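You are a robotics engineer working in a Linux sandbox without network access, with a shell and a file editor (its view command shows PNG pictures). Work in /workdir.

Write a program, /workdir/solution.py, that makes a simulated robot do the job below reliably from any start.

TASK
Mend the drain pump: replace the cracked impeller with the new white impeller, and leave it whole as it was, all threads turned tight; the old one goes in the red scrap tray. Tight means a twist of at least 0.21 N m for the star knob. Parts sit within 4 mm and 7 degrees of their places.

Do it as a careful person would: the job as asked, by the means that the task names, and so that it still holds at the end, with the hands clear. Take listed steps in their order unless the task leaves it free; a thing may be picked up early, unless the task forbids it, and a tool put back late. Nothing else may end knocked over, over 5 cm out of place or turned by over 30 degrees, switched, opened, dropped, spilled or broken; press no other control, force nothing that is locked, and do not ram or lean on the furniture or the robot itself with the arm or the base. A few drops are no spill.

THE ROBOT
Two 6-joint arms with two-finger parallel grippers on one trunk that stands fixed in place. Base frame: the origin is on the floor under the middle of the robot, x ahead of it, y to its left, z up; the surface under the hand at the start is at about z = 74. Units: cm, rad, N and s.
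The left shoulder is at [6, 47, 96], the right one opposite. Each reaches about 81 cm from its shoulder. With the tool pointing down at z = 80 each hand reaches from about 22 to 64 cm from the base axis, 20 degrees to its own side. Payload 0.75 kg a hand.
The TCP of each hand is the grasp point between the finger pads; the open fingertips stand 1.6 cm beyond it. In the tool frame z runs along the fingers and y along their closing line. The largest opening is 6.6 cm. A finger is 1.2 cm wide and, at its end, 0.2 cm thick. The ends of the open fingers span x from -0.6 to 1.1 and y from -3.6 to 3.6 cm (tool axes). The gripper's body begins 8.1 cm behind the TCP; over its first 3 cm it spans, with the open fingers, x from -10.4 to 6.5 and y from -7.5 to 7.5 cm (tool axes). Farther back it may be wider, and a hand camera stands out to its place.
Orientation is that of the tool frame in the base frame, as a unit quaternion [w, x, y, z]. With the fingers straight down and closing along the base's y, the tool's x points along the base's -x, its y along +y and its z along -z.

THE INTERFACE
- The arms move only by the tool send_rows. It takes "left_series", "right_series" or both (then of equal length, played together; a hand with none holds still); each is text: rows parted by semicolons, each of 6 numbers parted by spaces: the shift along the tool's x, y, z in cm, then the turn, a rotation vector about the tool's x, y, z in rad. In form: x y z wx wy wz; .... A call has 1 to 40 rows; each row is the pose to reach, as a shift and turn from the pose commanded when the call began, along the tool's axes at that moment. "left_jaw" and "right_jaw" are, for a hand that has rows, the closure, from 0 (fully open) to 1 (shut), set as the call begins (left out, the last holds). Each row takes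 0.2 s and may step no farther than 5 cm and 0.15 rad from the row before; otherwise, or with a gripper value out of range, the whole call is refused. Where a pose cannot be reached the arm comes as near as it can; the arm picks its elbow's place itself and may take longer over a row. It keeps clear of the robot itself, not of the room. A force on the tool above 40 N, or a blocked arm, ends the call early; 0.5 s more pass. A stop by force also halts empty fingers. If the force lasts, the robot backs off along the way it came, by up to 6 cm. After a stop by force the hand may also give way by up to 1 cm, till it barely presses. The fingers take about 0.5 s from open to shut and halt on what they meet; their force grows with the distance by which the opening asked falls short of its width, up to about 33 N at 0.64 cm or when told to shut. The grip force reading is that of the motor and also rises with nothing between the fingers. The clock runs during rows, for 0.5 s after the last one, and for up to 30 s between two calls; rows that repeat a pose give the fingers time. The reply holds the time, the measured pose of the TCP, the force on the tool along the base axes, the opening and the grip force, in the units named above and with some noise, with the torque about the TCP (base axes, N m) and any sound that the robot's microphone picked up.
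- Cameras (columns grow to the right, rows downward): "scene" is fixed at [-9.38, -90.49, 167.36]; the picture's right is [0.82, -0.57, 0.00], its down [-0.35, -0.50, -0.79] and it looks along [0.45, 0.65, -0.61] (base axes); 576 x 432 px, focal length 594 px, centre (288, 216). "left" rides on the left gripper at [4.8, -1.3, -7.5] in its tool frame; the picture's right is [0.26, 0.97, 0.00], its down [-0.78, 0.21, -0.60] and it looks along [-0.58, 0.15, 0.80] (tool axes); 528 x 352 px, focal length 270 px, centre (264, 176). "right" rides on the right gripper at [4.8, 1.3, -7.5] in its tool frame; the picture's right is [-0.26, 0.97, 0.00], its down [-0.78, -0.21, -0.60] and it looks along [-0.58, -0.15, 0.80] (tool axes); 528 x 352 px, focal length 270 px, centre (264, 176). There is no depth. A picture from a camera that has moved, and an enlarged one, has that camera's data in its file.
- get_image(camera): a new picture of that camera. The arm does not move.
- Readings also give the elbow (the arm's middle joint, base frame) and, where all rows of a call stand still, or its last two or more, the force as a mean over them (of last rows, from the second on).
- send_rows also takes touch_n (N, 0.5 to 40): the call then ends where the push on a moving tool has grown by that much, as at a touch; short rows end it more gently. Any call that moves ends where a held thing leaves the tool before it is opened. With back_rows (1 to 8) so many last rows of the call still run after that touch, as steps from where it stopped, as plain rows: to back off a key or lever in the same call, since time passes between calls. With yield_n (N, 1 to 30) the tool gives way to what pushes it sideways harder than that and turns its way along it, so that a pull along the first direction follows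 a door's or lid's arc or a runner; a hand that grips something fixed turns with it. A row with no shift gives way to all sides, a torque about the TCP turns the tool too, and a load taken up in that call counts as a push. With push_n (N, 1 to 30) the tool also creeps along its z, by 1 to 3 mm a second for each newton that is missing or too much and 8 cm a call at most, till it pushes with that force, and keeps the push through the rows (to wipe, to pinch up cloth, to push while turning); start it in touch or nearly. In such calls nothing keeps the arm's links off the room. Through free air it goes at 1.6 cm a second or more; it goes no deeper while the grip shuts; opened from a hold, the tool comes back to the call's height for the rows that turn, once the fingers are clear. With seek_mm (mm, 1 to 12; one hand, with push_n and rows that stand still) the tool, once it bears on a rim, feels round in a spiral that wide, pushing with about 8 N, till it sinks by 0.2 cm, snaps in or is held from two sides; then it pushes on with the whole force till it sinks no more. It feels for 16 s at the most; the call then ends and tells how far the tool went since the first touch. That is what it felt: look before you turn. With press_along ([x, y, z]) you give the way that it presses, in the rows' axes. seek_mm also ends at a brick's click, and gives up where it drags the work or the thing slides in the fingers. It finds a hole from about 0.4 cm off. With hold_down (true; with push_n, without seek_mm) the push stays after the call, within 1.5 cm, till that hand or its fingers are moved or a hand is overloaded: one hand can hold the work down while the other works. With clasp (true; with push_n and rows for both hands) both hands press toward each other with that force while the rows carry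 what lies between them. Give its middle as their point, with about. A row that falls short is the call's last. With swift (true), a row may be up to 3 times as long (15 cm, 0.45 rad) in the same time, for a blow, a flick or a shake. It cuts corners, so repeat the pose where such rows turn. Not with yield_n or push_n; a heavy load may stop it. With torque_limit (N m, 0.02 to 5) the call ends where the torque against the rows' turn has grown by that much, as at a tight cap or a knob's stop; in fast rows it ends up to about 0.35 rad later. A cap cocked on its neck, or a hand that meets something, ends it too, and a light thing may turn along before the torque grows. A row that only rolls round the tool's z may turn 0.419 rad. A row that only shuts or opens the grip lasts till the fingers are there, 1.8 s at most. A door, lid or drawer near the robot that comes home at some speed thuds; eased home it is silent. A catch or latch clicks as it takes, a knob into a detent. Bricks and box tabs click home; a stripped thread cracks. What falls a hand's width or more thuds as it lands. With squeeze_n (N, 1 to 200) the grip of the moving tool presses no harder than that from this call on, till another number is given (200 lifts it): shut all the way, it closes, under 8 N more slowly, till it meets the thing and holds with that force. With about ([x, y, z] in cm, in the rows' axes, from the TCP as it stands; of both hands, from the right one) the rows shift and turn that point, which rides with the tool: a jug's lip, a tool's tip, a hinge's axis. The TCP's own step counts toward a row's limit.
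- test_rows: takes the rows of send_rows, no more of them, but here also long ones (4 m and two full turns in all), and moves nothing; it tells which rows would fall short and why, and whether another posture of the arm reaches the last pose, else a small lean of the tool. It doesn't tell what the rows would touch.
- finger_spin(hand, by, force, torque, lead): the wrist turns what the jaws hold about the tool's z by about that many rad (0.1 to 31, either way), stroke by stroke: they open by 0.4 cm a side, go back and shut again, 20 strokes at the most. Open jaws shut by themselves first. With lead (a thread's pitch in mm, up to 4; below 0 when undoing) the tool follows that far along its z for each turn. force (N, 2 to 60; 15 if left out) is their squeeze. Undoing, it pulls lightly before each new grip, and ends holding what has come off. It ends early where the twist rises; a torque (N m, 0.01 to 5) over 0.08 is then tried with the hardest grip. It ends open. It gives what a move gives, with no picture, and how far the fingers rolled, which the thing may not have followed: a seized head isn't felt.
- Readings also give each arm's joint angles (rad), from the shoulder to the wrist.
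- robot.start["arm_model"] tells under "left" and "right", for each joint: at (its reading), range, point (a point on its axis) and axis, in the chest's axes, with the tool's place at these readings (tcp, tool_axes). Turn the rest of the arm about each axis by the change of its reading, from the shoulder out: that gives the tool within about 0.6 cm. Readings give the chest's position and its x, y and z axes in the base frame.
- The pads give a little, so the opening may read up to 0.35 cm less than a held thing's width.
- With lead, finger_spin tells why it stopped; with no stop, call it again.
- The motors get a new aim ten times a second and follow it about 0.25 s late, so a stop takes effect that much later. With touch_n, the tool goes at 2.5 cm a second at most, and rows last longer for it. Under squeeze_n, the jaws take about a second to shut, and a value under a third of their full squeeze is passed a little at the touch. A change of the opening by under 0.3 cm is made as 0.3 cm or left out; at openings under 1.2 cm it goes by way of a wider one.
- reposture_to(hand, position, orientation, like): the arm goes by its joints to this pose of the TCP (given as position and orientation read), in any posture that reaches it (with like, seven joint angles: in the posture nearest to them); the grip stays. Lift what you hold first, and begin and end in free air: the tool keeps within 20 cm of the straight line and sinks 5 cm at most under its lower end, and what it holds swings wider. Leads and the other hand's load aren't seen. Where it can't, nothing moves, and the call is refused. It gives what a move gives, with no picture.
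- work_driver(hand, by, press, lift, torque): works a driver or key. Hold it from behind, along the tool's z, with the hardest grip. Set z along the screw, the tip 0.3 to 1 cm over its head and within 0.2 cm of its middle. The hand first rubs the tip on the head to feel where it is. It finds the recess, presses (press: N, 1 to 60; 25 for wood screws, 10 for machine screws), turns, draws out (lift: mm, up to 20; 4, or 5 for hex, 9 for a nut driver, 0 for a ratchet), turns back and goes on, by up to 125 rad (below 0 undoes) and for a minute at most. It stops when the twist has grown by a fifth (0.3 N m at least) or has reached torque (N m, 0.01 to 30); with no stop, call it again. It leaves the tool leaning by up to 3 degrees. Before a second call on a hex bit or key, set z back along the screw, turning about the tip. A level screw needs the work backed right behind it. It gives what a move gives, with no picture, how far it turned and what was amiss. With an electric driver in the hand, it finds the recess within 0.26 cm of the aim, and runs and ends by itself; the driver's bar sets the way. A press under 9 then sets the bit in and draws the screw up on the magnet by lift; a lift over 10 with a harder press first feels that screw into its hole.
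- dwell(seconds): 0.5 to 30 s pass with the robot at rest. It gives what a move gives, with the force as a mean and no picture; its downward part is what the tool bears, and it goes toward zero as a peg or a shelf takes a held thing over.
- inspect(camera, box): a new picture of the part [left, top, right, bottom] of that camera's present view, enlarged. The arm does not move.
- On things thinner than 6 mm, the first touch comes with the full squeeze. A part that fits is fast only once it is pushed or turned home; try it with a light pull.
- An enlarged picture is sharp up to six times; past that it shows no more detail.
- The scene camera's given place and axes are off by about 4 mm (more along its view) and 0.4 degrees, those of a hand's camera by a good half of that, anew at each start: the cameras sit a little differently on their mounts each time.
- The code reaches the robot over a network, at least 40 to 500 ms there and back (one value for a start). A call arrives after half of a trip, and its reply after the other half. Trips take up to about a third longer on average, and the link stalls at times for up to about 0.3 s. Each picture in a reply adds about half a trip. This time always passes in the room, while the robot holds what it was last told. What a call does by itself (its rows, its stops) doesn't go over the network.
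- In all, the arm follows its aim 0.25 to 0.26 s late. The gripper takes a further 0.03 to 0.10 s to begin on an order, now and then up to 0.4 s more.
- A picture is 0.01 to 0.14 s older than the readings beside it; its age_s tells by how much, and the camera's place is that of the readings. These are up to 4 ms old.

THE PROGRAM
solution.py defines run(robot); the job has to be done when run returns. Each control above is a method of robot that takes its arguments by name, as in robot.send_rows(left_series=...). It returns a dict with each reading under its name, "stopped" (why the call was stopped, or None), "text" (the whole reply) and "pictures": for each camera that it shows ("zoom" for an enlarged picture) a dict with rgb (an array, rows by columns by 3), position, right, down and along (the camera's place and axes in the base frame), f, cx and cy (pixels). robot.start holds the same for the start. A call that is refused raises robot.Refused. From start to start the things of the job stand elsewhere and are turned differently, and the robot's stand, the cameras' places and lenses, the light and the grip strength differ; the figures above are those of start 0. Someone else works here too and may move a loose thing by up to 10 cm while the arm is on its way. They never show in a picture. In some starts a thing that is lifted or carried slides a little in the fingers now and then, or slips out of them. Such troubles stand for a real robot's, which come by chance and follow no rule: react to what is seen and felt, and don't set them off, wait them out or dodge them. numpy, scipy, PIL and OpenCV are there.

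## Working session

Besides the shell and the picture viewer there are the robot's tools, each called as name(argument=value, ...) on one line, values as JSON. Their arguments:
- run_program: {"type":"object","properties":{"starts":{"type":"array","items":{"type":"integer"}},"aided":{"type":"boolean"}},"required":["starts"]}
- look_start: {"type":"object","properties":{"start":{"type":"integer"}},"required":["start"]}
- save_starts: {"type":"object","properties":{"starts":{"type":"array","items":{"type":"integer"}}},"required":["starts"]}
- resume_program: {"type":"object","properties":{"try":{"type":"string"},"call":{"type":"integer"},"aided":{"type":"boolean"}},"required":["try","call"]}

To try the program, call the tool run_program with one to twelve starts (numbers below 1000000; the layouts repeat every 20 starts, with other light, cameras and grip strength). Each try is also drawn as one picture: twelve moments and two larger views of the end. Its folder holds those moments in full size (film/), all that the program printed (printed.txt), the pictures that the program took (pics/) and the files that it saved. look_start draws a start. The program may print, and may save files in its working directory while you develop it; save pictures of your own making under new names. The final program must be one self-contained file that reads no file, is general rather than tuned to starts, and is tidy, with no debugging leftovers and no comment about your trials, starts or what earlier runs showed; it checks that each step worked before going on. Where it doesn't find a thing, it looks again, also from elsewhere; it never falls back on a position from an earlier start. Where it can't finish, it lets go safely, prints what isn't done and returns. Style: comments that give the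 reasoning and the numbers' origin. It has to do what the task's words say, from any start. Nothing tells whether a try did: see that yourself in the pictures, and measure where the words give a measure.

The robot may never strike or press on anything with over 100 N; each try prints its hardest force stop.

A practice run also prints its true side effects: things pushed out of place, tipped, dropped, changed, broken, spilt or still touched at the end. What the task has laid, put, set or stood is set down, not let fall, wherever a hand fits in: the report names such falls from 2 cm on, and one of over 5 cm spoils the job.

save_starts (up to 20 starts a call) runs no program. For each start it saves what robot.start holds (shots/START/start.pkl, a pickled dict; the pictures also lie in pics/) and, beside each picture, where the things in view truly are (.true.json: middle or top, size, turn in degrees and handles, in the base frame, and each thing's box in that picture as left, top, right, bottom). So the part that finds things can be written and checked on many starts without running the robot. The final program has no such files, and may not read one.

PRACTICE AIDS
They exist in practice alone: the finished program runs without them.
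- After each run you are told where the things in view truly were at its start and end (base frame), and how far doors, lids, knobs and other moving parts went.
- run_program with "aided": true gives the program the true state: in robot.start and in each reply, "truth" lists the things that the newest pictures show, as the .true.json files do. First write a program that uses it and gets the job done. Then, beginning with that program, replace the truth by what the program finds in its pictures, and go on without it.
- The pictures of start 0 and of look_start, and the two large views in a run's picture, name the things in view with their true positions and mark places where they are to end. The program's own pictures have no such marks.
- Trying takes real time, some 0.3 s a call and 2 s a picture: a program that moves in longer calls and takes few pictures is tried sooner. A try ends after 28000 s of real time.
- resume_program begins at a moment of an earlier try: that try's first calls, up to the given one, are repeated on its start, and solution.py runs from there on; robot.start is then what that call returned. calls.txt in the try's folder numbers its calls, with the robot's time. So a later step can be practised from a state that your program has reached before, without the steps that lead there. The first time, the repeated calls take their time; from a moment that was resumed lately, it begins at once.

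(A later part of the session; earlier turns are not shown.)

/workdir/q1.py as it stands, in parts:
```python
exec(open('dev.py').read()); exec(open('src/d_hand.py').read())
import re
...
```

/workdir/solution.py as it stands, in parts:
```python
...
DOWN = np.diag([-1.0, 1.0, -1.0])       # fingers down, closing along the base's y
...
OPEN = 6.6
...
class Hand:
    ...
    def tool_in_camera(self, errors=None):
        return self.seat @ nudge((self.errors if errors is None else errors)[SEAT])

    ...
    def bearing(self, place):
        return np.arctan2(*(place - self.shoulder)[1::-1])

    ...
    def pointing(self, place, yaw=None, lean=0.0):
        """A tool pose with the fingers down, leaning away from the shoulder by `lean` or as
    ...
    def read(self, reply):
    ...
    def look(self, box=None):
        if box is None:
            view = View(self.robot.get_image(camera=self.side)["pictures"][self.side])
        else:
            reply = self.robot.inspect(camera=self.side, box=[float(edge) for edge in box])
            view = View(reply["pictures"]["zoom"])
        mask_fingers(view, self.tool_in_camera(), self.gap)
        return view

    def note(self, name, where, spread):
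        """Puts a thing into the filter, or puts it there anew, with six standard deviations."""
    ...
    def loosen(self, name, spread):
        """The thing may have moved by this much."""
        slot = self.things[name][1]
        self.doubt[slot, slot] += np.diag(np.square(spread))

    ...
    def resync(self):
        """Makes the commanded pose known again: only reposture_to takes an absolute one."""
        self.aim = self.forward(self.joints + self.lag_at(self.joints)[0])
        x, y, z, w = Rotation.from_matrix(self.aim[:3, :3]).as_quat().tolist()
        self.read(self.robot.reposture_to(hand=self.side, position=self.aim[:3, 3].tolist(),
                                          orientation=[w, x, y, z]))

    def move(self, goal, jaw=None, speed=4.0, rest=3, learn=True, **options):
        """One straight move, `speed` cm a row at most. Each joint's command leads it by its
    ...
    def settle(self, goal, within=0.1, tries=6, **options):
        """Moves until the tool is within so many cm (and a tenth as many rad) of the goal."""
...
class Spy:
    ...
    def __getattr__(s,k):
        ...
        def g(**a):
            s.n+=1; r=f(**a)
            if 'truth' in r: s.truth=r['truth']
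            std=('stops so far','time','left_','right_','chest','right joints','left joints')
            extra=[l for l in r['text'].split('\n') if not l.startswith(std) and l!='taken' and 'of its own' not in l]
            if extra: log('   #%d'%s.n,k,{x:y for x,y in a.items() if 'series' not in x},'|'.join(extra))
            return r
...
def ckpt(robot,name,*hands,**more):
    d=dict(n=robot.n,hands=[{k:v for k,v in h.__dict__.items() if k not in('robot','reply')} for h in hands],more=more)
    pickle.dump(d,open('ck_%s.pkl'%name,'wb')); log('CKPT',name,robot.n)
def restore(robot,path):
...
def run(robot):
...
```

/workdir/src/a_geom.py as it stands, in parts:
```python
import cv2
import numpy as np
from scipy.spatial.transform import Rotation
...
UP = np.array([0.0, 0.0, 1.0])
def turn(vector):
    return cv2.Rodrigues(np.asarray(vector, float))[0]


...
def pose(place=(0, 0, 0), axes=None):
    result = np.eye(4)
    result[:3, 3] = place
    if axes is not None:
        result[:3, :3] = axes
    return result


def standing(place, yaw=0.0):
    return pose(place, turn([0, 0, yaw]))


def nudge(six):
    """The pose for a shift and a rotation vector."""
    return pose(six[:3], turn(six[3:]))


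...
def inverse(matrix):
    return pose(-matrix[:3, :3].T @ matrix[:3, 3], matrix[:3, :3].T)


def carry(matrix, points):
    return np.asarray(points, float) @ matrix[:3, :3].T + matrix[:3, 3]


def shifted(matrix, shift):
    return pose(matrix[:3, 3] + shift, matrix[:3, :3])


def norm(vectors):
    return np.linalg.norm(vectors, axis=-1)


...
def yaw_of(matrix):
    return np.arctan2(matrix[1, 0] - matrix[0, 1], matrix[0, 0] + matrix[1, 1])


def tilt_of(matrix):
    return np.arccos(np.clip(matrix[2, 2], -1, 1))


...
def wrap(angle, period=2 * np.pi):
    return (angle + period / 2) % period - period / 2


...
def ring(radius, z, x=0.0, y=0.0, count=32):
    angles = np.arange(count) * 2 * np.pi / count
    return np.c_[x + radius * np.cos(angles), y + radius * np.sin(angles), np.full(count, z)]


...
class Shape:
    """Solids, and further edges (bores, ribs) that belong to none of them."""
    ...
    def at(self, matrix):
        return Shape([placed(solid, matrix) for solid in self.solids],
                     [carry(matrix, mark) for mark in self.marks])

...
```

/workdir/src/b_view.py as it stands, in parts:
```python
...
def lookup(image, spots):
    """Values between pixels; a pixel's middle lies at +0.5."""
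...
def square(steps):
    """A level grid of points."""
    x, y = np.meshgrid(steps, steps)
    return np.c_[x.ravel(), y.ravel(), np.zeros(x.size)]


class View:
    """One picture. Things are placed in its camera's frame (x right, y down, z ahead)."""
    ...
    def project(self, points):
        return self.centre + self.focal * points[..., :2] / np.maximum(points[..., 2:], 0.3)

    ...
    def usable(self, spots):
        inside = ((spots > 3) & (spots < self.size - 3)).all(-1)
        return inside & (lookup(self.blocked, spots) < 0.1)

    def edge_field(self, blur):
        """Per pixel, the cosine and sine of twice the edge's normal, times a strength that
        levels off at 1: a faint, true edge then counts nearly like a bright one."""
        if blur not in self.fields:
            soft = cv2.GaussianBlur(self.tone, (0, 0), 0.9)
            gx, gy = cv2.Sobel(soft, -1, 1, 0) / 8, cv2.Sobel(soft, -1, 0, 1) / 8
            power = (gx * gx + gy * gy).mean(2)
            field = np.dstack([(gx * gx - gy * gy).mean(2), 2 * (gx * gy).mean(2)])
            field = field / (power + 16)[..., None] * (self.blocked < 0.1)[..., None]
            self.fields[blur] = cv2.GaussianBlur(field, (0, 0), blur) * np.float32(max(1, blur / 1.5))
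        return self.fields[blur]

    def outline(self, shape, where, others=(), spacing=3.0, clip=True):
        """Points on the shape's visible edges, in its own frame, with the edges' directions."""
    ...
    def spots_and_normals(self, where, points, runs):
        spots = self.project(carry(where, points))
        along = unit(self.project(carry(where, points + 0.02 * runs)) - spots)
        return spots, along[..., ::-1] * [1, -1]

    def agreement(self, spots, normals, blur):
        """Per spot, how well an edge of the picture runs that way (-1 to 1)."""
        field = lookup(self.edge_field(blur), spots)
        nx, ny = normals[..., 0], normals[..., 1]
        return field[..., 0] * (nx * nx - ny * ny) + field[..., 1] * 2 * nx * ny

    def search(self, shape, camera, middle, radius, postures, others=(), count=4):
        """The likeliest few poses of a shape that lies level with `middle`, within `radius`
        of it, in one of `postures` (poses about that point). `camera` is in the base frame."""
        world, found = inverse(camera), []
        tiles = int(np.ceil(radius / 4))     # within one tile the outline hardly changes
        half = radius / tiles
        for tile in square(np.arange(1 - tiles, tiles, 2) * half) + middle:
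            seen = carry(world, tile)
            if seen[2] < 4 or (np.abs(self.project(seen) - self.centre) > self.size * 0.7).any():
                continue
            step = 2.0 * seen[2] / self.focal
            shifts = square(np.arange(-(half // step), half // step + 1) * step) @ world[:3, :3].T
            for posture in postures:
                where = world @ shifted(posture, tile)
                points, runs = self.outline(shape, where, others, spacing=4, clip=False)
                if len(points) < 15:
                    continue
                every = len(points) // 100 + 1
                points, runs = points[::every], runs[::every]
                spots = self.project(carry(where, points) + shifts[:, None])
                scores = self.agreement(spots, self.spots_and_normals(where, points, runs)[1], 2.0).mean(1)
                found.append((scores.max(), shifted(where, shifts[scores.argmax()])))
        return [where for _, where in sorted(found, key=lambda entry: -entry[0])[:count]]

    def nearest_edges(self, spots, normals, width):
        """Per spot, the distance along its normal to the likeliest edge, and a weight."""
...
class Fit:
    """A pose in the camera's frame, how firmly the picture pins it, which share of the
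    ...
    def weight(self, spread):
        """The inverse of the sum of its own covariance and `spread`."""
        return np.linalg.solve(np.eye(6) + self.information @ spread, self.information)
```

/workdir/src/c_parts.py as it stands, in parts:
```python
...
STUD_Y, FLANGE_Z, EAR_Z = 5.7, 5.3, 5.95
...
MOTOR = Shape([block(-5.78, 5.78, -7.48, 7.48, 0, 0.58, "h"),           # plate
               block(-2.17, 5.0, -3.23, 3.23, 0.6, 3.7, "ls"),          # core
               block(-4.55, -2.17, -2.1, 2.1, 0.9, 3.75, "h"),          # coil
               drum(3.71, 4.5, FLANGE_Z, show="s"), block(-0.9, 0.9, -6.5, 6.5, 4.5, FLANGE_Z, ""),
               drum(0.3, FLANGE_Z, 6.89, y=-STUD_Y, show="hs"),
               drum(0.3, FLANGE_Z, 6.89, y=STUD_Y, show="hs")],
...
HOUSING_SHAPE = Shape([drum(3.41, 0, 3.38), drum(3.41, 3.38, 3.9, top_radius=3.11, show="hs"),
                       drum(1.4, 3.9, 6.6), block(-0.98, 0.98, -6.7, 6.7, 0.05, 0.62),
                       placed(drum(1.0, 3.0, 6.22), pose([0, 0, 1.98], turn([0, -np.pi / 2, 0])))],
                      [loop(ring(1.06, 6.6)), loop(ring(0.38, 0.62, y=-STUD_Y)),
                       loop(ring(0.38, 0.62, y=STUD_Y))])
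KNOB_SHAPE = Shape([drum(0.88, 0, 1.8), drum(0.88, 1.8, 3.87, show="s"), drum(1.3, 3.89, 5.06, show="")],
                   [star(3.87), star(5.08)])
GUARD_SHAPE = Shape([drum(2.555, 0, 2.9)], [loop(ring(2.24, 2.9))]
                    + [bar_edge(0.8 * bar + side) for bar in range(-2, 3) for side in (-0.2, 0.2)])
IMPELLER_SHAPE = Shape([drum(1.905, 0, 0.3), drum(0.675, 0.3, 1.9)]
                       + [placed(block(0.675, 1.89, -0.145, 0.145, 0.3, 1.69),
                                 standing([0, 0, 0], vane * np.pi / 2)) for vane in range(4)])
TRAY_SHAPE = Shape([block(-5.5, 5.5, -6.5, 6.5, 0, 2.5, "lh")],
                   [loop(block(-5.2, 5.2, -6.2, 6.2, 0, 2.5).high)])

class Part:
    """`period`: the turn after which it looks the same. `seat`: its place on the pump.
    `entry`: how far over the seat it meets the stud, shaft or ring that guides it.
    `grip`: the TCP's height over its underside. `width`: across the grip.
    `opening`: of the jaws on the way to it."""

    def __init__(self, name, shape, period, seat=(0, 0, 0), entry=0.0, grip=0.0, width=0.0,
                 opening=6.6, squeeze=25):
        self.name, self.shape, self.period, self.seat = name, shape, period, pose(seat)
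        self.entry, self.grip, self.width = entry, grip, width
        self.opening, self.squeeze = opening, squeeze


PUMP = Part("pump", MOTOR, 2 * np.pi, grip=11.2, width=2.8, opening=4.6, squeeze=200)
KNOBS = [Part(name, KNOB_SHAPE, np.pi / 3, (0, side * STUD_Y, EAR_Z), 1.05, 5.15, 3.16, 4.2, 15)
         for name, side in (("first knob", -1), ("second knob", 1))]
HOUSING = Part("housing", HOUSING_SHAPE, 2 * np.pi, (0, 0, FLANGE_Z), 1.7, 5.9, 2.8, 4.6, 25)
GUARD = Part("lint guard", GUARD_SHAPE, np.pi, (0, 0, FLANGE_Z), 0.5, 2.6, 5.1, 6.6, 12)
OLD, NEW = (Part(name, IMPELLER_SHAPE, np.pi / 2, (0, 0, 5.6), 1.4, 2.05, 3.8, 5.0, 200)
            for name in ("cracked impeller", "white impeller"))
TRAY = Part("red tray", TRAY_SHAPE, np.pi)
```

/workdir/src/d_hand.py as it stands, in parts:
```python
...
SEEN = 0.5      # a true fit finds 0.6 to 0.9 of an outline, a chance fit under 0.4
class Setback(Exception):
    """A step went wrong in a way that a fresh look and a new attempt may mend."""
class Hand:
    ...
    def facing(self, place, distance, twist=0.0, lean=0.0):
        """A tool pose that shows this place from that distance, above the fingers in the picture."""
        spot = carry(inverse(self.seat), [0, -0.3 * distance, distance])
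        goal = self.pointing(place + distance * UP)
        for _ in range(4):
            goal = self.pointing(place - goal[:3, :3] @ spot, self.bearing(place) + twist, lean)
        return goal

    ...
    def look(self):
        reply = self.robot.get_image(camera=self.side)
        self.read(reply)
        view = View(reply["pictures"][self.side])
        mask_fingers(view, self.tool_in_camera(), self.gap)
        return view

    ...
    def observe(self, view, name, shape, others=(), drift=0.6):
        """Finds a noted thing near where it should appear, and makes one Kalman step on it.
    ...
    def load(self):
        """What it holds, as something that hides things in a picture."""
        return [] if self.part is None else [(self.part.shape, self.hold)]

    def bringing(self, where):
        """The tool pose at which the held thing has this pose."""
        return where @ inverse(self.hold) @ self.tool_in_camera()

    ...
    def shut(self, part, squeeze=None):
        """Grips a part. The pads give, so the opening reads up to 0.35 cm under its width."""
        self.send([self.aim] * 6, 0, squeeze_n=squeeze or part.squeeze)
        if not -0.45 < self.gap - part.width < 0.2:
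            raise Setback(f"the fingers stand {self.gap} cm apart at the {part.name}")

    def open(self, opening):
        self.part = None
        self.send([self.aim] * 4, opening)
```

View /workdir/m0.png

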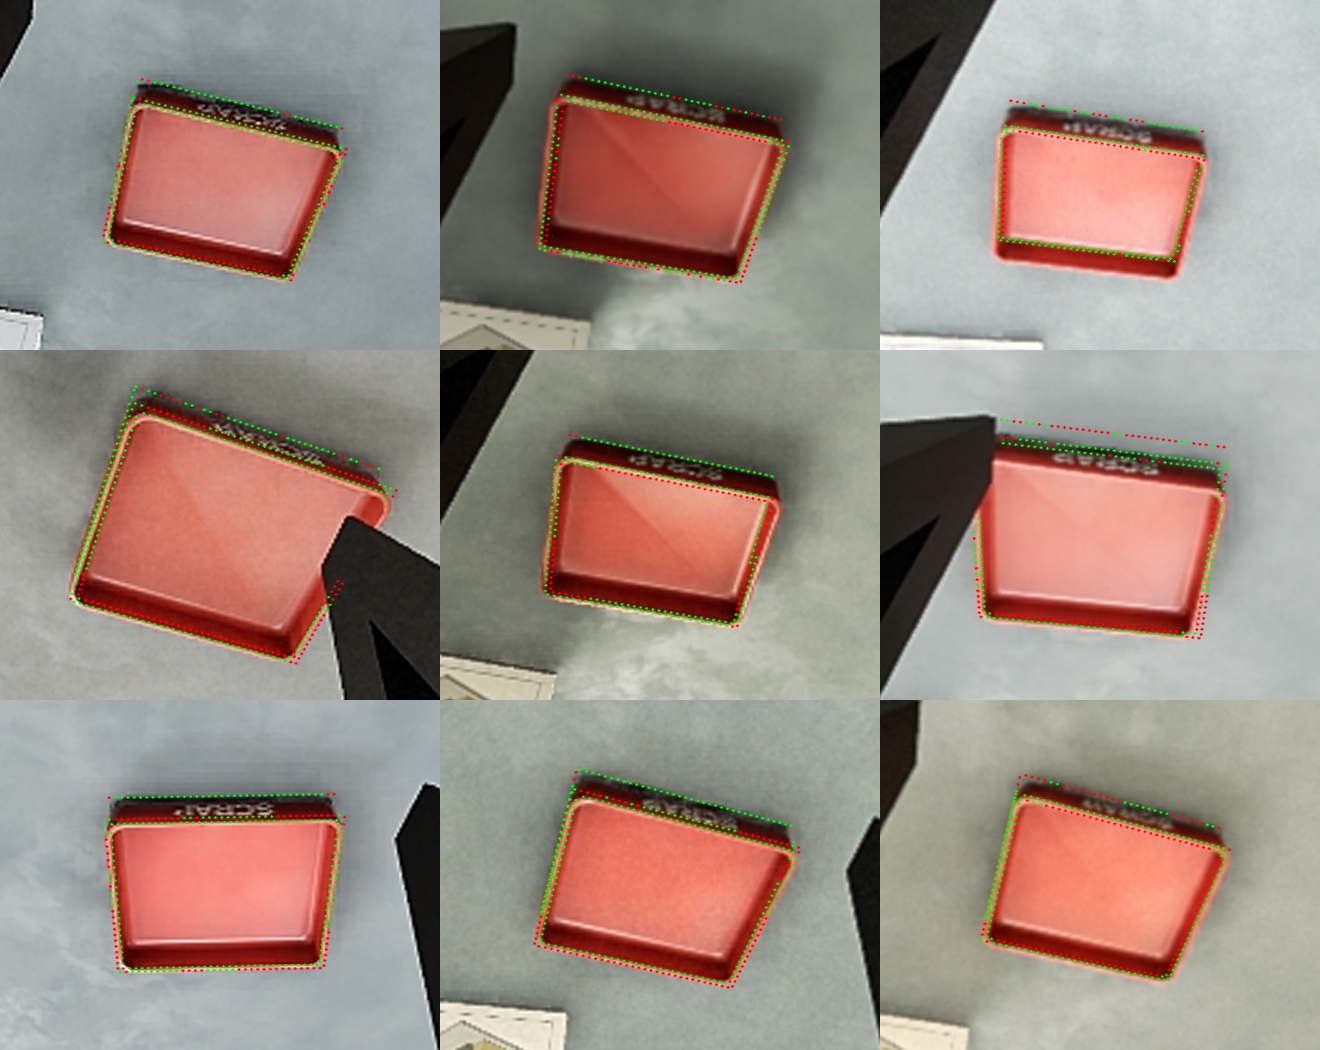

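```bash
cd /workdir && python3 - <<'EOF'
s=open('src/c_parts.py').read()
a=s.index('TRAY_SHAPE =')
s=s[:a].rstrip()+'''


class Part:
    """`period`: the turn after which it looks the same. `seat`: its place on the pump.
    `entry`: how far over the seat it meets the stud, shaft or ring that guides it.
    `grip`: the TCP's height over its underside. `width`: across the grip.
    `opening`: of the jaws on the way to it. `room`: what it and the fingers need on the table.
    `rests`: how else than upright it may lie."""

    def __init__(self, name, shape, period, seat, entry, grip, width, opening, squeeze, room, rests=()):
        self.name, self.shape, self.period, self.seat = name, shape, period, pose(seat)
        self.entry, self.grip, self.width = entry, grip, width
        self.opening, self.squeeze, self.room = opening, squeeze, room
        self.postures = turned([np.eye(4)], period) + turned(rests, 2 * np.pi)


def turned(poses, period):
    return [standing([0, 0, 0], yaw) @ each for each in poses
            for yaw in np.arange(0, period - 0.01, np.pi / 12)]


KNOB_LYING = [pose([-2.5, 0, 0.88], turn([0, 1.45, 0]))]
IMPELLER_LEANING = [pose([0, 0, 0.4], turn([0, 0.45, 0]) @ turn([0, 0, spin])) for spin in (0, 0.5, 1)]

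PUMP = Part("pump", MOTOR, 2 * np.pi, (0, 0, 0), 0, 11.2, 2.8, 4.6, 200, (6.3, 8))
KNOBS = [Part(name, KNOB_SHAPE, np.pi / 3, (0, y, EAR_Z), 1.05, 5.15, 3.16, 4.2, 15, (4, 4), KNOB_LYING)
         for name, y in (("first knob", -STUD_Y), ("second knob", STUD_Y))]
HOUSING = Part("housing", HOUSING_SHAPE, 2 * np.pi, (0, 0, FLANGE_Z), 1.7, 5.9, 2.8, 4.6, 25, (7, 7.5))
GUARD = Part("lint guard", GUARD_SHAPE, np.pi, (0, 0, FLANGE_Z), 0.5, 2.6, 5.1, 6.6, 12, (4.5, 5.5))
OLD, NEW = (Part(name, IMPELLER_SHAPE, np.pi / 2, (0, 0, 5.6), 1.4, 2.05, 3.8, 5.0, 200, (4, 4),
                 IMPELLER_LEANING) for name in ("cracked impeller", "white impeller"))
'''
open('src/c_parts.py','w').write(s)
s=open('src/b_view.py').read()
s=s.replace('''    def edge_field(self, blur):''','''    def colours(self, points):
        """The colours at those of these points that the picture shows."""
        spots = self.project(points)
        return lookup(self.rgb, spots[self.usable(spots)]).astype(float).reshape(-1, 3)

    def edge_field(self, blur):''')
open('src/b_view.py','w').write(s)
EOF
cat > src/e_job.py <<'EOF'


# ---------------------------------------------------------------------------
# The job.
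# ---------------------------------------------------------------------------

TABLE_Z = 74.0
# Where a hand looks when a thing isn't where it was last seen: the table within reach.
SWEEP = [np.array([x, y]) for x in (30, 50) for y in (-50, -32, -14, 4, 22)]
# Near full stretch the arms jitter by several mm, so the pump is mended nearer the robot, about
# 44 cm from the right shoulder and still in the left hand's reach, and then put back.
BENCH = np.array([36.0, -15.0])
# Where the parts are best laid down, from the pump: each knob on its own side, and nothing
# tall in the lanes to the pump's left and right, which the hands use for the impeller.
LAYBY = {KNOBS[0]: (-10, -13), KNOBS[1]: (-10, 13), HOUSING: (-6, -28), GUARD: (0, -16),
         NEW: (0, -16), OLD: (0, 16)}
THREAD = 0.65           # a knob is free after 6.5 turns of 1 mm
STROKE = 4 * np.pi / 3  # four lobes, so that the next grip meets lobes again; the wrist has 6.1 rad


def is_red(rgb):
    """Red to pink; wood and the browned impeller have more green than blue."""
    red, green, blue = np.moveaxis(rgb.astype(float), -1, 0)
    return (red - green > 0.15 * red + 8) & (green - blue < 0.6 * (red - green))


def has_its_colour(part, view, where):
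    """The two impellers differ in colour only: the new one's hub is white, the old one's brown."""
    colours = view.colours(carry(where, ring(0.3, 1.95, count=8)))
    if part not in (OLD, NEW) or not len(colours):
        return True
    red, _, blue = np.median(colours, 0)
    return (blue > 0.7 * red) == (part is NEW)


def leaning(tip, heading, lean):
    """The tool pose with the fingertips' middle at `tip`, pointing along `heading` and down."""
    return pose(tip, turn([0, 0, heading]) @ turn([0, -lean, 0]) @ DOWN) @ pose([-0.36, 0, -1.58])


def backed(tool, distance):
    return tool @ pose([0, 0, -distance])


class Job:
    def __init__(self, robot):
        self.right, self.left = Hand(robot, "right"), Hand(robot, "left")
        self.mounted = {part: part.seat for part in (OLD, GUARD, HOUSING, *KNOBS)}
        self.home = self.tray = None

    # -- what is where

    def shape_of(self, part):
        """The pump's shape takes in what shows of the parts on it. A knob's lobes are left
        out, since it turns."""
        shape = part.shape
        if part is PUMP:
            for other, where in self.mounted.items():
                if other in KNOBS:
                    shape += Shape(other.shape.solids).at(where)
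                elif other is HOUSING or HOUSING not in self.mounted:
                    shape += other.shape.at(where)
        return shape

    def where(self, hand, part):
        if part in self.mounted:
            return hand.where(PUMP.name) @ self.mounted[part]
        return hand.where(part.name)

    def on_table(self, hand, place):
        return np.r_[place[:2], hand.where(PUMP.name)[2, 3] if hand.things else TABLE_Z]

    def see(self, hand, part, drift=0.6):
        """One picture: of what the hand holds, of the part, and of the pump if it sits on that."""
        view = hand.look()
        if hand.part is not None:
            self.see_hold(hand, view)
        base = PUMP if part in self.mounted else part
        if not hand.observe(view, base.name, self.shape_of(base), hand.load(), drift):
            raise Setback(f"the {base.name} isn't where it was")
        if part in self.mounted and not self.see_mounted(hand, view, part):
            raise Setback(f"the {part.name} doesn't show on the pump")
        return view

    def see_mounted(self, hand, view, part):
        """Measures how a part sits on the pump. It is on its stud, shaft or ring, but it may
        be turned, and it may stand higher."""
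        pump = inverse(hand.camera()) @ hand.where(PUMP.name)
        last = self.mounted.pop(part)
        others = [(self.shape_of(PUMP), pump)]
        yaws = (0,) if part is HOUSING else np.arange(0, part.period - 0.01, np.pi / 12)
        starts = [pump @ standing([*part.seat[:2, 3], last[2, 3] + up], yaw_of(last) + yaw)
                  for yaw in yaws for up in (0, 0.4, 0.8)]
        starts.sort(key=lambda start: -view.likeness(part.shape, start, others))
        fit = max((view.fit(part.shape, start, [0.06, 0.06, 0.4, 0.02, 0.02, 0.15], others)
                   for start in starts[:3]), key=Fit.merit)
        self.mounted[part] = inverse(pump) @ fit.where if fit.share >= SEEN else last
        return fit.share >= SEEN

    def see_hold(self, hand, view):
        """Measures how the held part lies in the fingers; it may have slid or swung in them."""
        part, tool = hand.part, hand.tool_in_camera()
        spread = [0.2, 0.2, 0.2, 0.05, 0.05, 0.08]
        fit = view.fit(part.shape, hand.hold, spread)
        if fit.share < 0.75:
            starts = [tool @ nudge([x, 0, z, 0, swing, 0]) @ inverse(tool) @ hand.hold
                      for x in np.arange(-0.6, 0.7, 0.2) for z in np.arange(-0.4, 1.3, 0.2)
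                      for swing in (-0.2, 0, 0.2)]
            starts.sort(key=lambda start: -view.likeness(part.shape, start))
            fit = max([fit] + [view.fit(part.shape, start, spread) for start in starts[:4]], key=Fit.merit)
        if fit.share < SEEN:
            raise Setback(f"the {part.name} doesn't show in the fingers")
        hand.hold = fit.where

    def vantages(self, hand, near):
        """Looks at `near`, then at the whole table from there outward, then all of it again
        from other sides. Yields each picture with the place that it is aimed at."""
        places = [near] + sorted(SWEEP, key=lambda place: norm(place - near[:2]))
        for twist in (0, 1.3):
            for place in places:
                place = self.on_table(hand, place)
                self.travel(hand, hand.facing(place, 32, twist), None if hand.part else OPEN)
                yield hand.look(), place

    def find(self, hand, part, near):
        """Finds a thing that lies on the table or the board, and makes sure from close by."""
        shape = self.shape_of(part)
        for view, place in self.vantages(hand, near):
            where = self.spot(hand, view, part, place, 14)
            if where is None:
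                continue
            self.travel(hand, hand.facing(where[:3, 3], 24 if part is PUMP else 17))
            view = hand.look()
            where = self.spot(hand, view, part, self.on_table(hand, where[:3, 3]), 4)
            if where is None:
                continue
            if part is PUMP:
                where = standing(self.on_table(hand, where[:3, 3]), yaw_of(where))
                hand.note(part.name, where, [2, 2, 0.05, 0.001, 0.001, 0.1])
            else:
                hand.note(part.name, where, [1, 1, 0.5, 0.1, 0.1, 0.2])
            if hand.observe(view, part.name, shape):
                return
        raise Setback(f"the {part.name} is nowhere to be seen")

    def spot(self, hand, view, part, place, radius):
        """The pose of the best match near this place, unless it is another known part."""
        shape, camera = self.shape_of(part), hand.camera()
        starts = view.search(shape, camera, place + 0.4 * UP, radius, part.postures, count=8)
        fits = [view.fit(shape, start, [1, 1, 0.5, 0.1, 0.1, 0.2], widths=(5, 4, 2.5, 1.5, 1, 1))
                for start in starts]
        taken = [self.where(hand, other)[:2, 3] for other in KNOBS
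                 if part in KNOBS and other is not part and (other in self.mounted or other.name in hand.things)]
        for fit in sorted(fits, key=Fit.merit, reverse=True):
            where = camera @ fit.where
            if (fit.share > SEEN + 0.08 and fit.count > 40 and has_its_colour(part, view, fit.where)
                    and all(norm(where[:2, 3] - other) > 1.5 for other in taken)):
                return where
        return None

    def find_tray(self, near):
        """The middle of a red patch of the tray's size, 13 by 11 cm."""
        hand = self.left
        for view, place in self.vantages(hand, near):
            steps = np.arange(-22, 22, 0.25)
            spots = view.project(carry(inverse(hand.camera()), square(steps) + place + 1.3 * UP))
            red = (is_red(lookup(view.rgb, spots)) & view.usable(spots)).reshape(len(steps), -1)
            for patch in cv2.findContours(red.astype(np.uint8), cv2.RETR_EXTERNAL, cv2.CHAIN_APPROX_NONE)[0]:
                middle, sides, _ = cv2.minAreaRect(steps[patch[:, 0]].astype(np.float32))
                if 10 < min(sides) and 12 < max(sides) < 17:
                    self.tray = place + [*middle, 0]
                    return
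        raise Setback("the red tray is nowhere to be seen")

    def bare_place(self, part, wish, allowed):
        """The place nearest to `wish` where the table shows no edge of anything."""
        hand = self.right
        wish = self.on_table(hand, wish)
        patch = square(np.arange(-1, 1.001, 0.025)) * [*part.room, 0]
        for twist in (0, 1.3, -1.3):
            self.travel(hand, hand.facing(wish, 38, twist), OPEN)
            view, world = hand.look(), inverse(hand.camera())
            for place in sorted(square(np.arange(-9, 10, 1.5)) + wish, key=lambda place: norm(place - wish)):
                spots = view.project(carry(world, patch + place))
                edges = norm(lookup(view.edge_field(1.0), spots)) > 0.45
                if allowed(place) and view.usable(spots).all() and edges.mean() < 0.002:
                    return place
        raise Setback(f"there is no room for the {part.name}")

    # -- taking and setting down

    def travel(self, hand, goal, jaw=None):
        """Up, across and down. The housing's inlet and the knobs on the pump stand 11.9 cm
        high and all else under 8.3; a part is carried no higher than it has to be."""
        here = hand.tool()
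        route = np.linspace(here[:2, 3], goal[:2, 3], 30)
        clear = 13.5 + 1.6
        if hand.part is not None:
            tall = [self.where(hand, part)[:2, 3] for part in (HOUSING, *KNOBS) if part in self.mounted]
            clear = hand.part.grip + (13.5 if any(norm(route - top).min() < 5.2 for top in tall) else 9)
        height = self.on_table(hand, route[0])[2] + clear
        if norm(route[-1] - route[0]) > 2:
            if here[2, 3] < height - 0.5:
                hand.move(shifted(here, (height - here[2, 3]) * UP), speed=1.5)
            if goal[2, 3] < height - 0.5:
                hand.move(shifted(goal, (height - goal[2, 3]) * UP), jaw)
        hand.move(goal, jaw, speed=3)

    def grip_pose(self, hand, part, up=0.0, twist=0.0):
        """Along the part's axis, the fingers on two lobes, two vanes' ends, or in line with the
        housing's ears; of these ways the one nearest to `twist` from the wrist's middle."""
        where = self.where(hand, part)
        place, yaw = carry(where, [0, 0, part.grip + up]), yaw_of(where)
        wish = hand.bearing(place) + twist
        across = np.pi / 6 if part in KNOBS else 0
        wish += wrap(yaw + across - wish, min(part.period, np.pi))
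        if tilt_of(where) < 0.15:
            return hand.pointing(place, wish)
        return pose(place, where[:3, :3] @ turn([0, 0, wish - yaw]) @ DOWN)

    def reach(self, hand, part, twist=0.0):
        """Brings the open fingers round a part, looking on the way."""
        self.travel(hand, self.grip_pose(hand, part, 7, twist), part.opening)
        for up in (2.8, 0):
            self.see(hand, part)
            hand.settle(self.grip_pose(hand, part, up, twist), speed=1.0, tries=3)
        if norm(hand.tool()[:3, 3] - self.grip_pose(hand, part, 0, twist)[:3, 3]) > 0.6:
            raise Setback(f"the fingers don't get round the {part.name}")

    def take(self, hand, part):
        """Shuts the fingers on a part, and from then on keeps track of it in them."""
        hand.shut(part)
        hand.part, hand.hold = part, inverse(hand.camera()) @ self.where(hand, part)
        self.see_hold(hand, hand.look())
        self.mounted.pop(part, None)

    def release(self, hand, up=4.5):
        """Opens, rises, and notes the part where it was let go."""
        part, where = hand.part, hand.camera() @ hand.hold
        hand.note(part.name, where, [0.3, 0.3, 0.2, 0.03, 0.03, 0.1])
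        hand.open(part.opening)
        hand.move(shifted(hand.tool(), up * UP), speed=1.0)

    def set_down(self, hand, place):
        part = hand.part
        goal = standing(place, yaw_of(hand.camera() @ hand.hold))
        self.travel(hand, hand.bringing(shifted(goal, 1.5 * UP)))
        self.see_hold(hand, hand.look())
        hand.move(hand.bringing(shifted(goal, -0.1 * UP)), speed=0.3, push=-2 * UP)
        if (hand.camera() @ hand.hold)[2, 3] > place[2] + 0.7:
            raise Setback(f"something is under the {part.name}")
        hand.move(hand.tool(), push=0 * UP)
        self.release(hand)
        self.see(hand, part)

    def layby(self, part):
        """A bare place for a part, so far from the pump that the gripper's body clears it."""
        pump = self.right.where(PUMP.name)[:2, 3]
        return self.bare_place(part, pump + LAYBY[part],
                               lambda place: place[0] > 24 and norm(place[:2] - pump) > 15.5)

    def lower_onto_pump(self, part, rest=0.0):
        """Lines the held part up over its seat, with the part and the pump in one picture,
        and lowers it to `rest` over the seat."""
        hand = self.right
        pump = hand.where(PUMP.name)
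        yaw = yaw_of(inverse(pump) @ hand.camera() @ hand.hold)
        yaw += hand.bearing(pump[:3, 3]) - hand.bearing(hand.tool()[:3, 3])
        seat = part.seat @ standing([0, 0, 0], yaw - wrap(yaw, part.period))

        def goal(up):
            return hand.bringing(hand.where(PUMP.name) @ shifted(seat, up * UP))

        def offset():
            return inverse(hand.where(PUMP.name) @ seat) @ hand.camera() @ hand.hold

        self.travel(hand, goal(4.5))
        self.see(hand, PUMP)
        hand.settle(goal(part.entry + 2), tries=2, speed=1.0)
        self.see(hand, PUMP)
        for _ in range(4):
            hand.settle(goal(part.entry + 0.4), within=0.07, speed=0.5)
            self.see(hand, PUMP)
            if norm(offset()[:2, 3]) < 0.08:
                break
        hand.move(goal(rest), speed=0.3, push=-3 * UP)
        self.see(hand, PUMP)
        return offset()

    # -- the steps

    def find_pump(self):
        for hand in (self.right, self.left):
            hand.resync()
        self.left.move(self.left.pointing([30, 32, 100]))
        self.find(self.right, PUMP, np.array([48, -10]))
        self.survey(self.right)
        self.home = self.right.where(PUMP.name)

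    def survey(self, hand):
        """Pictures of the pump from several sides tell the arm's own errors."""
        for distance, twist, lean in ((27, 0, 0.1), (24, 1, 0), (24, -1, 0), (22, 0.2, 0.45)):
            top = hand.where(PUMP.name)[:3, 3] + 5 * UP
            self.travel(hand, hand.facing(top, distance, twist, lean), OPEN)
            self.see(hand, PUMP)

    def slide_pump(self, goal):
        """The pump weighs about 9 N, more than a hand's payload, so it stays on the table: the
        hand bears 6 N of it by the inlet and slides it."""
        hand = self.right
        start = hand.where(PUMP.name)
        far = max(start, goal, key=lambda where: norm(where[:3, 3] - hand.shoulder))
        grip = inverse(far) @ hand.pointing(carry(far, PUMP.grip * UP), yaw_of(far) + np.pi / 2)
        self.travel(hand, backed(start @ grip, 6), PUMP.opening)
        for up in (2.8, 0):
            self.see(hand, PUMP)
            hand.settle(backed(hand.where(PUMP.name) @ grip, up), speed=1.0, tries=3)
        hand.shut(PUMP)
        hand.part, hand.hold = PUMP, inverse(hand.camera()) @ hand.where(PUMP.name)
        hand.move(hand.tool(), push=6 * UP)
        for _ in range(3):
            hand.move(hand.bringing(goal), speed=0.8, push=6 * UP)
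        hand.move(hand.tool(), push=0 * UP)
        where = hand.camera() @ hand.hold
        hand.note(PUMP.name, standing([*where[:2, 3], start[2, 3]], yaw_of(where)), [1, 1, 0.05, 0.001, 0.001, 0.1])
        hand.open(PUMP.opening)
        hand.move(backed(hand.tool(), 6), speed=1.0)
        self.see(hand, PUMP)

    def fetch_pump(self):
        place = self.bare_place(PUMP, BENCH, lambda place: norm(place[:2] - BENCH) < 5)
        self.slide_pump(standing(place, yaw_of(self.home)))
        self.survey(self.right)

    def regrip(self, knob, sense):
        """Opens, rolls back, and sets the fingers on two lobes for a stroke this way round."""
        hand = self.right
        if hand.gap < knob.opening - 0.3:
            hand.part = None
            hand.move(hand.tool(), push=0 * UP)
            back = wrap(yaw_of(hand.tool() @ pose(axes=DOWN)) - hand.bearing(hand.tool()[:3, 3]))
            hand.roll(back - sense * STROKE / 2, knob.opening, wait=3)
        hand.loosen(PUMP.name, [0.05, 0.05, 0, 0, 0, 0.01])
        self.see(hand, knob)
        hand.settle(self.grip_pose(hand, knob, 0, sense * STROKE / 2), within=0.12, speed=1.0)

    def unscrew(self, knob):
        hand = self.right
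        place = self.layby(knob)
        self.reach(hand, knob, -STROKE / 2)
        for stroke in range(11):
            if stroke:
                self.regrip(knob, -1)
            hand.shut(knob, 200 if stroke == 0 else 10)
            hand.roll(-STROKE)
        self.mounted[knob] = self.mounted[knob] @ standing([0, 0, 0], STROKE)
        self.take(hand, knob)
        hand.move(shifted(hand.tool(), 1.0 * UP), speed=0.4)
        self.see(hand, PUMP)
        self.set_down(hand, place)

    def lift_off(self, part):
        hand = self.right
        place = self.layby(part)
        self.reach(hand, part)
        self.take(hand, part)
        hand.move(shifted(hand.tool(), 3.7 * UP), speed=0.5)
        self.see(hand, PUMP)
        self.set_down(hand, place)

    def pull_impeller(self):
        """The impeller sits tighter than the motor is heavy, so the right hand's open fingers
        hold the flange down from one side while the left hand pulls from the other. Both lean,
        which keeps the grippers' bodies apart."""
        right, left = self.right, self.left
        pump = right.where(PUMP.name)
        self.travel(right, right.pointing(pump[:3, 3] + [-6, -20, 22]))
        left.note(PUMP.name, pump, [0.7, 0.7, 0.05, 0.001, 0.001, 0.03])
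        self.find_tray(np.array([50, 15]))
        for heading, lean, roll, distance in ((-1.05, 0.45, 0, 14), (-0.5, 0.6, 0.9, 11),
                                              (-1.65, 0.5, -0.9, 11), (-np.pi / 2, np.pi / 4, 0, 10)):
            tool = leaning(left.where(PUMP.name)[:3, 3] + 4 * UP, heading, lean) @ standing([0, 0, 0], roll)
            left.move(backed(tool, distance), OPEN)
            self.see(left, PUMP)
        self.see(left, OLD)

        def pinch(back):
            where = self.where(left, OLD)
            heading = wrap(yaw_of(where), OLD.period) - np.pi / 2
            tip = where[:3, 3] + turn([0, 0, heading]) @ [0.55, 0, 0.85]
            return backed(leaning(tip, heading, np.pi / 4), back)

        def straddle(up):
            where = right.where(PUMP.name)
            heading = wrap(yaw_of(where), np.pi) + np.pi / 2
            tip = where[:3, 3] + turn([0, 0, heading]) @ [-0.6, 0, FLANGE_Z + 0.45 + up]
            return leaning(tip, heading, 0.96)

        left.move(pinch(12), OLD.opening)
        right.move(backed(straddle(5), 6), 6.2)
        for up in (3, 1.2):
            self.see(right, PUMP)
            right.settle(straddle(up), tries=3, speed=2)
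        right.move(straddle(0), speed=0.3, push=-5 * UP)
        right.move(straddle(0), speed=0.3, push=-22 * UP)
        for back in (6, 3, 0):
            left.settle(pinch(back), tries=3, speed=2)
            if back:
                self.see(left, OLD)
        self.take(left, OLD)
        tool = left.tool()
        for force in range(6, 37, 3):
            left.move(tool, speed=0.3, push=force * UP)
            if left.tool()[2, 3] > tool[2, 3] + 1.2:
                break
        else:
            raise Setback("the cracked impeller doesn't come off")
        left.move(shifted(tool, 4 * UP))
        left.move(shifted(tool, [0, 12, 4]))
        right.move(straddle(0), push=0 * UP)
        right.move(straddle(3), speed=1.0)
        right.move(backed(straddle(5), 6))
        self.see(right, PUMP)

    def scrap(self):
        hand = self.left
        grip = hand.tool()[:3, :3]
        tipped = turn(0.17 * grip[:, 1])
        def goal(up):
            where = hand.camera() @ hand.hold
            return hand.bringing(pose(self.tray + (0.4 + 0.33 + up) * UP, tipped @ turn([0, 0, yaw_of(where)])))
        self.travel(hand, goal(4))
        self.see_hold(hand, hand.look())
        hand.move(goal(0), speed=0.5, push=-1 * UP)
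        hand.move(hand.tool(), push=0 * UP)
        self.release(hand, 6)
        hand.move(hand.facing(self.tray, 22))
        hand.note(OLD.name, standing(self.tray + 0.4 * UP, yaw_of(hand.where(OLD.name))), [1, 1, 0.2, 0.01, 0.01, 0.2])
        self.see(hand, OLD)
        hand.move(hand.pointing([30, 32, 100]))

    def fetch(self, part):
        hand = self.right
        if part.name not in hand.things:
            self.find(hand, part, np.array([50, -38]))
        self.reach(hand, part)
        self.take(hand, part)

    def put_on(self, part):
        hand = self.right
        self.fetch(part)
        self.lower_onto_pump(part)
        if part is NEW:
            tool = hand.tool()
            for force in (10, 20, 30):
                hand.move(tool, speed=0.3, push=-force * UP)
        hand.move(hand.tool(), push=0 * UP)
        self.mounted[part] = inverse(hand.where(PUMP.name)) @ hand.camera() @ hand.hold
        self.release(hand)
        self.see(hand, part)

    def screw_on(self, knob):
        hand = self.right
        self.fetch(knob)
        offset = self.lower_onto_pump(knob, THREAD)
        self.mounted[knob] = inverse(hand.where(PUMP.name)) @ hand.camera() @ hand.hold
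        hand.roll(STROKE / 2)
        for stroke in range(12):
            self.regrip(knob, 1)
            hand.shut(knob, 8)
            hand.move(hand.tool(), push=-3 * UP)
            if hand.roll(STROKE, step=0.3, torque_limit=0.15):
                break

    def steps(self):
        return [("finding the pump", self.find_pump),
                ("bringing the pump within easy reach", self.fetch_pump),
                *((f"unscrewing the {knob.name}", partial(self.unscrew, knob)) for knob in KNOBS),
                *((f"lifting off the {part.name}", partial(self.lift_off, part)) for part in (HOUSING, GUARD)),
                ("pulling the cracked impeller", self.pull_impeller),
                ("scrapping it", self.scrap),
                *((f"fitting the {part.name}", partial(self.put_on, part)) for part in (NEW, GUARD, HOUSING)),
                *((f"screwing on the {knob.name}", partial(self.screw_on, knob)) for knob in KNOBS),
                ("putting the pump back", lambda: self.slide_pump(self.home))]
EOF
python3 - <<'EOF'
s=open('/workdir/src/a_geom.py').read()
s=s.replace("import cv2\n","from functools import partial\n\nimport cv2\n",1)
open('/workdir/src/a_geom.py','w').write(s)
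s=open('/workdir/src/b_view.py').read()
s=s.replace('''    def search(self''','''    def likeness(self, shape, where, others=()):
        """A quick score for one pose."""
        points, runs = self.outline(shape, where, others, spacing=6)
        return self.agreement(*self.spots_and_normals(where, points, runs), 2.0).sum() if len(points) else 0

    def search(self''')
open('/workdir/src/b_view.py','w').write(s)
EOF
cp devtail.py devtail_old.py
cat > devtail.py <<'EOF'

# ---- dev helpers
import pickle, time, traceback
np.set_printoptions(precision=2,suppress=True,linewidth=200)
LOGF=open('log.txt','w'); SNAP=True; VERB=True
def log(*a): print(*a,file=LOGF,flush=True)
def overlay(v,items,S=1):
    im=cv2.resize((255*(v.rgb/255.)**0.7).astype(np.uint8),None,fx=S,fy=S,interpolation=cv2.INTER_CUBIC)
    for k,(sh,w) in enumerate(items):
        P,T=v.outline(sh,w,[it for j,it in enumerate(items) if j!=k],spacing=4)
        if not len(P): continue
        sp,n=v.spots_and_normals(w,P,T); d,s=v.nearest_edges(sp,n,1)
        for u,dd,ss in zip(sp,d,s):
            col=(0,255,0) if abs(dd)<1.2 and ss>0.3 else (255,0,0)
            cv2.circle(im,tuple(np.round((u*S-0.5)*16).astype(int)),10,col,-1,cv2.LINE_AA,4)
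    return im
def snap(name,v,items=()):
    if SNAP: cv2.imwrite('d%04d_%s.jpg'%(SPY.n,name.replace(' ','')),overlay(v,items)[...,::-1])
class Spy:
    def __init__(s,r):
        global SPY
        s._r=r; s.start=r.start; s.Refused=r.Refused; s.n=0; s.truth={}; SPY=s
    def __getattr__(s,k):
        f=getattr(s._r,k)
        def g(**a):
            s.n+=1; r=f(**a)
            if r.get('truth'): s.truth=r['truth']
            r={x:y for x,y in r.items() if x!='truth'}
            std=('stops so far','time','left_','right_','chest','right joints','left joints','truth')
            extra=[l for l in r['text'].split('\n') if not l.startswith(std) and l!='taken' and 'of its own' not in l]
            if extra: log('   !!#%d'%s.n,k,{x:y for x,y in a.items() if 'series' not in x},'|'.join(extra))
            return r
        return g
def tr(*names):
    out=['%s %s y%s t%s'%(t['name'].split()[-1],t.get('centre'),t['yaw'],t.get('tilt')) for t in SPY.truth if any(n in t['name'] for n in names)]
    if out: log('      truth',' | '.join(out))
def ps(M): return '%s y%.1f t%.1f'%(M[:3,3],np.degrees(yaw_of(M)),np.degrees(tilt_of(M)))
def st(H,name):
    log('   #%d'%SPY.n,H.side[0],name,'t',H.reply['time'],H.tool()[:3,3],'gap',H.gap,'F',H.force,'M',H.reply[H.side+'_moment'],'q6 %.3f'%H.joints[5])
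def after(cls,name,post):
    f=getattr(cls,name)
    def g(s,*a,**k):
        try: r=f(s,*a,**k)
        except Setback as e:
            if name in('see','see_hold') and not getattr(e,'shown',0): e.shown=1; log('   FAIL',name,e,'share %.2f'%LAST['fit'].share,LAST['fit'].count); snap('fail',LAST['view'],[(LAST['shape'],LAST['fit'].where)])
            raise
        post(s,r,*a,**k); return r
    setattr(cls,name,g)
LAST={}
def _fit(v,r,shape,*a,**k): LAST.update(fit=r,view=v,shape=shape); LAST.setdefault('all',[]).append(r)
after(View,'fit',_fit)
def _best():
    f=max(LAST.pop('all',[LAST['fit']]),key=Fit.merit); return '%.2f/%d'%(f.share,f.count)
def _obs(H,r,view,name,shape,others=(),drift=0):
    log('   #%d'%SPY.n,H.side[0],'obs',name,r,_best(),ps(H.where(name)))
after(Hand,'observe',_obs)
after(Job,'see_mounted',lambda J,r,H,v,p: log('      mounted',p.name,r,_best(),ps(inverse(p.seat)@J.mounted[p])))
def _hold(J,r,H,v):
    t=inverse(H.tool_in_camera())@H.hold; log('   #%d'%SPY.n,'hold',H.part.name,_best(),ps(pose(axes=DOWN)@t))
after(Job,'see_hold',_hold)
def _see(J,v,H,p,*a,**k):
    b=PUMP if p in J.mounted else p; w=inverse(H.camera()); items=[(J.shape_of(b),w@H.where(b.name))]+H.load()
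    if p in J.mounted: items.append((Shape([],p.shape.marks),w@J.where(H,p)))
    snap(p.name,v,items)
    if H.part is not None and b is PUMP: log('      over seat',ps(inverse(H.where('pump')@H.part.seat)@H.camera()@H.hold))
after(Job,'see',_see)
def _spot(J,r,H,v,p,place,radius):
    log('   #%d'%SPY.n,'spot',p.name,place,[(round(float(f.share),2),f.count) for f in LAST.pop('all',[])[-8:]],None if r is None else ps(r)); snap('spot'+p.name,v,[] if r is None else [(J.shape_of(p),inverse(H.camera())@r)])
after(Job,'spot',_spot)
after(Job,'bare_place',lambda J,r,p,*a: log('   #%d'%SPY.n,'bare',p.name,r))
after(Job,'find_tray',lambda J,r,*a: log('   #%d'%SPY.n,'tray',J.tray))
after(Hand,'shut',lambda H,r,*a,**k: st(H,'shut'))
after(Hand,'roll',lambda H,r,a,*b,**k: st(H,'roll %.2f %s'%(a,r)) if H.gap<3.8 else None)
after(Hand,'move',lambda H,r,g,*a,**k: st(H,'push %s goal %s'%(k['push'],g[:3,3])) if k.get('push') is not None and np.any(k['push']) else None)
after(Hand,'settle',lambda H,r,g,*a,**k: log('   #%d'%SPY.n,'settled',(H.tool()-g)[:3,3]*10,'mm') if VERB else None)
PARTS={p.name:p for p in (PUMP,HOUSING,GUARD,OLD,NEW,*KNOBS)}
class Pk(pickle.Pickler):
    def persistent_id(s,o):
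        if isinstance(o,Part): return o.name
        if isinstance(o,Spy): return 'robot'
class Upk(pickle.Unpickler):
    def persistent_load(s,i): return SPY if i=='robot' else PARTS[i]
def ckpt(job,name):
    d={k:v for k,v in job.__dict__.items() if k not in('left','right')}
    hs={k:{a:b for a,b in getattr(job,k).__dict__.items() if a!='reply'} for k in('left','right')}
    Pk(open('ck_%s.pkl'%name,'wb')).dump((SPY.n,d,hs)); log('CKPT',name,SPY.n)
def restore(path):
    n,d,hs=Upk(open(path,'rb')).load(); job=Job.__new__(Job); job.__dict__.update(d); SPY.n=n
    for k,h in hs.items():
        H=Hand.__new__(Hand); H.__dict__.update(h); H.reply=SPY.start; setattr(job,k,H)
    return job
def devrun(robot,ck=None,first=0,last=99):
    robot=Spy(robot); job=restore('/workdir/runs/%s/ck_%d.pkl'%(ck,first)) if ck else Job(robot)
    for i,(name,step) in enumerate(job.steps()):
        if first<=i<=last:
            log('=== STEP',i,name,'cpu %.0f'%time.process_time())
            try: step()
            except Exception as e:
                log('XXXX',traceback.format_exc()); tr(''); return
            tr('motor','knob','housing','guard','impeller'); ckpt(job,i+1)
EOF
cat > mk.sh <<'EOF'
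#!/bin/bash
# mk.sh 'args of devrun' [extra.py] : builds a development solution.py
cd /workdir; (cat src/[a-e]_*.py devtail.py $2; [ -z "$2" ] && echo "def run(robot): devrun(robot,$1)") > solution.py; python3 -m py_compile solution.py
EOF
./mk.sh "last=5"
```

```text
(no output)
```

run_program(starts=[6], aided=true)

```text
start 6: the program ran to its end; ended at 10 s after 5 calls; force stops 0; side effects: none; picture: runs/021_start6/film.png
truly, at the start (base frame, cm): pump motor middle [49.0, -9.0, 77.5], turned -90.0 degrees; pump housing middle [47.6, -9.0, 82.6], turned -90.0 degrees; white impeller middle [46.1, -36.7, 75.7], turned -78.0 degrees; star knob middle [49.0, -3.3, 82.5], turned -90.0 degrees; star knob middle [49.0, -14.7, 82.5], turned -90.0 degrees; scrap top [53.0, 16.0, 74.4], turned -90.0 degrees; red scrap tray middle [53.0, 16.0, 75.2], turned -90.0 degrees
truly, at the end (base frame, cm): pump motor middle [49.0, -9.0, 77.5], turned -90.0 degrees; pump housing middle [47.6, -9.0, 82.6], turned -90.0 degrees; white impeller middle [46.1, -36.7, 75.7], turned -78.0 degrees; star knob middle [49.0, -3.3, 82.5], turned -90.0 degrees; star knob middle [49.0, -14.7, 82.5], turned -90.0 degrees; scrap top [53.0, 16.0, 74.4], turned -90.0 degrees; spares board middle [53.0, -34.0, 75.1], turned -90.0 degrees; drain pump leaflet middle [77.3, -11.2, 87.3], turned -91.0 degrees; red scrap tray middle [53.0, 16.0, 75.2], turned -90.0 degrees
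```

```bash
cd /workdir && cut -c1-220 runs/021_start6/log.txt | head -150
```

```text
=== STEP 0 finding the pump cpu 0
XXXX Traceback (most recent call last):
  File "solution.py", line 1359, in devrun
    try: step()
         ~~~~^^
  File "solution.py", line 1074, in find_pump
    self.find(self.right, PUMP, np.array([48, -10]))
    ~~~~~~~~~^^^^^^^^^^^^^^^^^^^^^^^^^^^^^^^^^^^^^^^
  File "solution.py", line 906, in find
    for view, place in self.vantages(hand, near):
                       ~~~~~~~~~~~~~^^^^^^^^^^^^
  File "solution.py", line 901, in vantages
    yield hand.look(), place
          ~~~~~~~~~^^
  File "solution.py", line 615, in look
    self.read(reply)
    ~~~~~~~~~^^^^^^^
  File "solution.py", line 601, in read
    joints = np.array(reply[self.side + "_joint angles"])[JOINTS]
                      ~~~~~^^^^^^^^^^^^^^^^^^^^^^^^^^^^^
KeyError: 'right_joint angles'

      truth motor [49.0, -9.0, 77.5] y-90.0 t0 | housing [47.6, -9.0, 82.6] y-90.0 t0 | impeller [46.1, -36.7, 75.7] y-78.0 t26 | knob [49.0, -3.3, 82.5] y-90.0 t0 | knob [49.0, -14.7, 82.5] y-90.0 t0 | scrap None y-90.0
```

```bash
cd /workdir && python3 - <<'EOF'
s=open('src/d_hand.py').read()
s=s.replace('''        reply = self.robot.get_image(camera=self.side)
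        self.read(reply)
        view = View(reply["pictures"][self.side])
''','''        view = View(self.robot.get_image(camera=self.side)["pictures"][self.side])
''')
open('src/d_hand.py','w').write(s)
EOF
./mk.sh "last=5"; wc -l src/*
```

```text
  176 src/a_geom.py
  186 src/b_view.py
  109 src/c_parts.py
  305 src/d_hand.py
  484 src/e_job.py
 1260 total
```

run_program(starts=[6], aided=true)

```text
start 6: the program ran to its end; ended at 630 s after 272 calls; force stops 0; side effects: none; picture: runs/022_start6/film.png
truly, at the start (base frame, cm): pump motor middle [49.0, -9.0, 77.5], turned -90.0 degrees; pump housing middle [47.6, -9.0, 82.6], turned -90.0 degrees; white impeller middle [46.1, -36.7, 75.7], turned -78.0 degrees; star knob middle [49.0, -3.3, 82.5], turned -90.0 degrees; star knob middle [49.0, -14.7, 82.5], turned -90.0 degrees; scrap top [53.0, 16.0, 74.4], turned -90.0 degrees; red scrap tray middle [53.0, 16.0, 75.2], turned -90.0 degrees
truly, at the end (base frame, cm): pump motor middle [34.7, -15.0, 77.5], turned -91.0 degrees; lint guard middle [34.7, -30.8, 75.4], turned -91.0 degrees; pump housing middle [27.4, -43.0, 77.3], turned -91.0 degrees; white impeller middle [46.1, -36.7, 75.7], turned -78.0 degrees; star knob middle [26.3, -28.0, 76.5], turned 24.0 degrees; scrap top [53.0, 16.0, 74.4], turned -90.0 degrees; spares board middle [53.0, -34.0, 75.1], turned -90.0 degrees; red scrap tray middle [53.0, 16.0, 75.2], turned -90.0 degrees
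```

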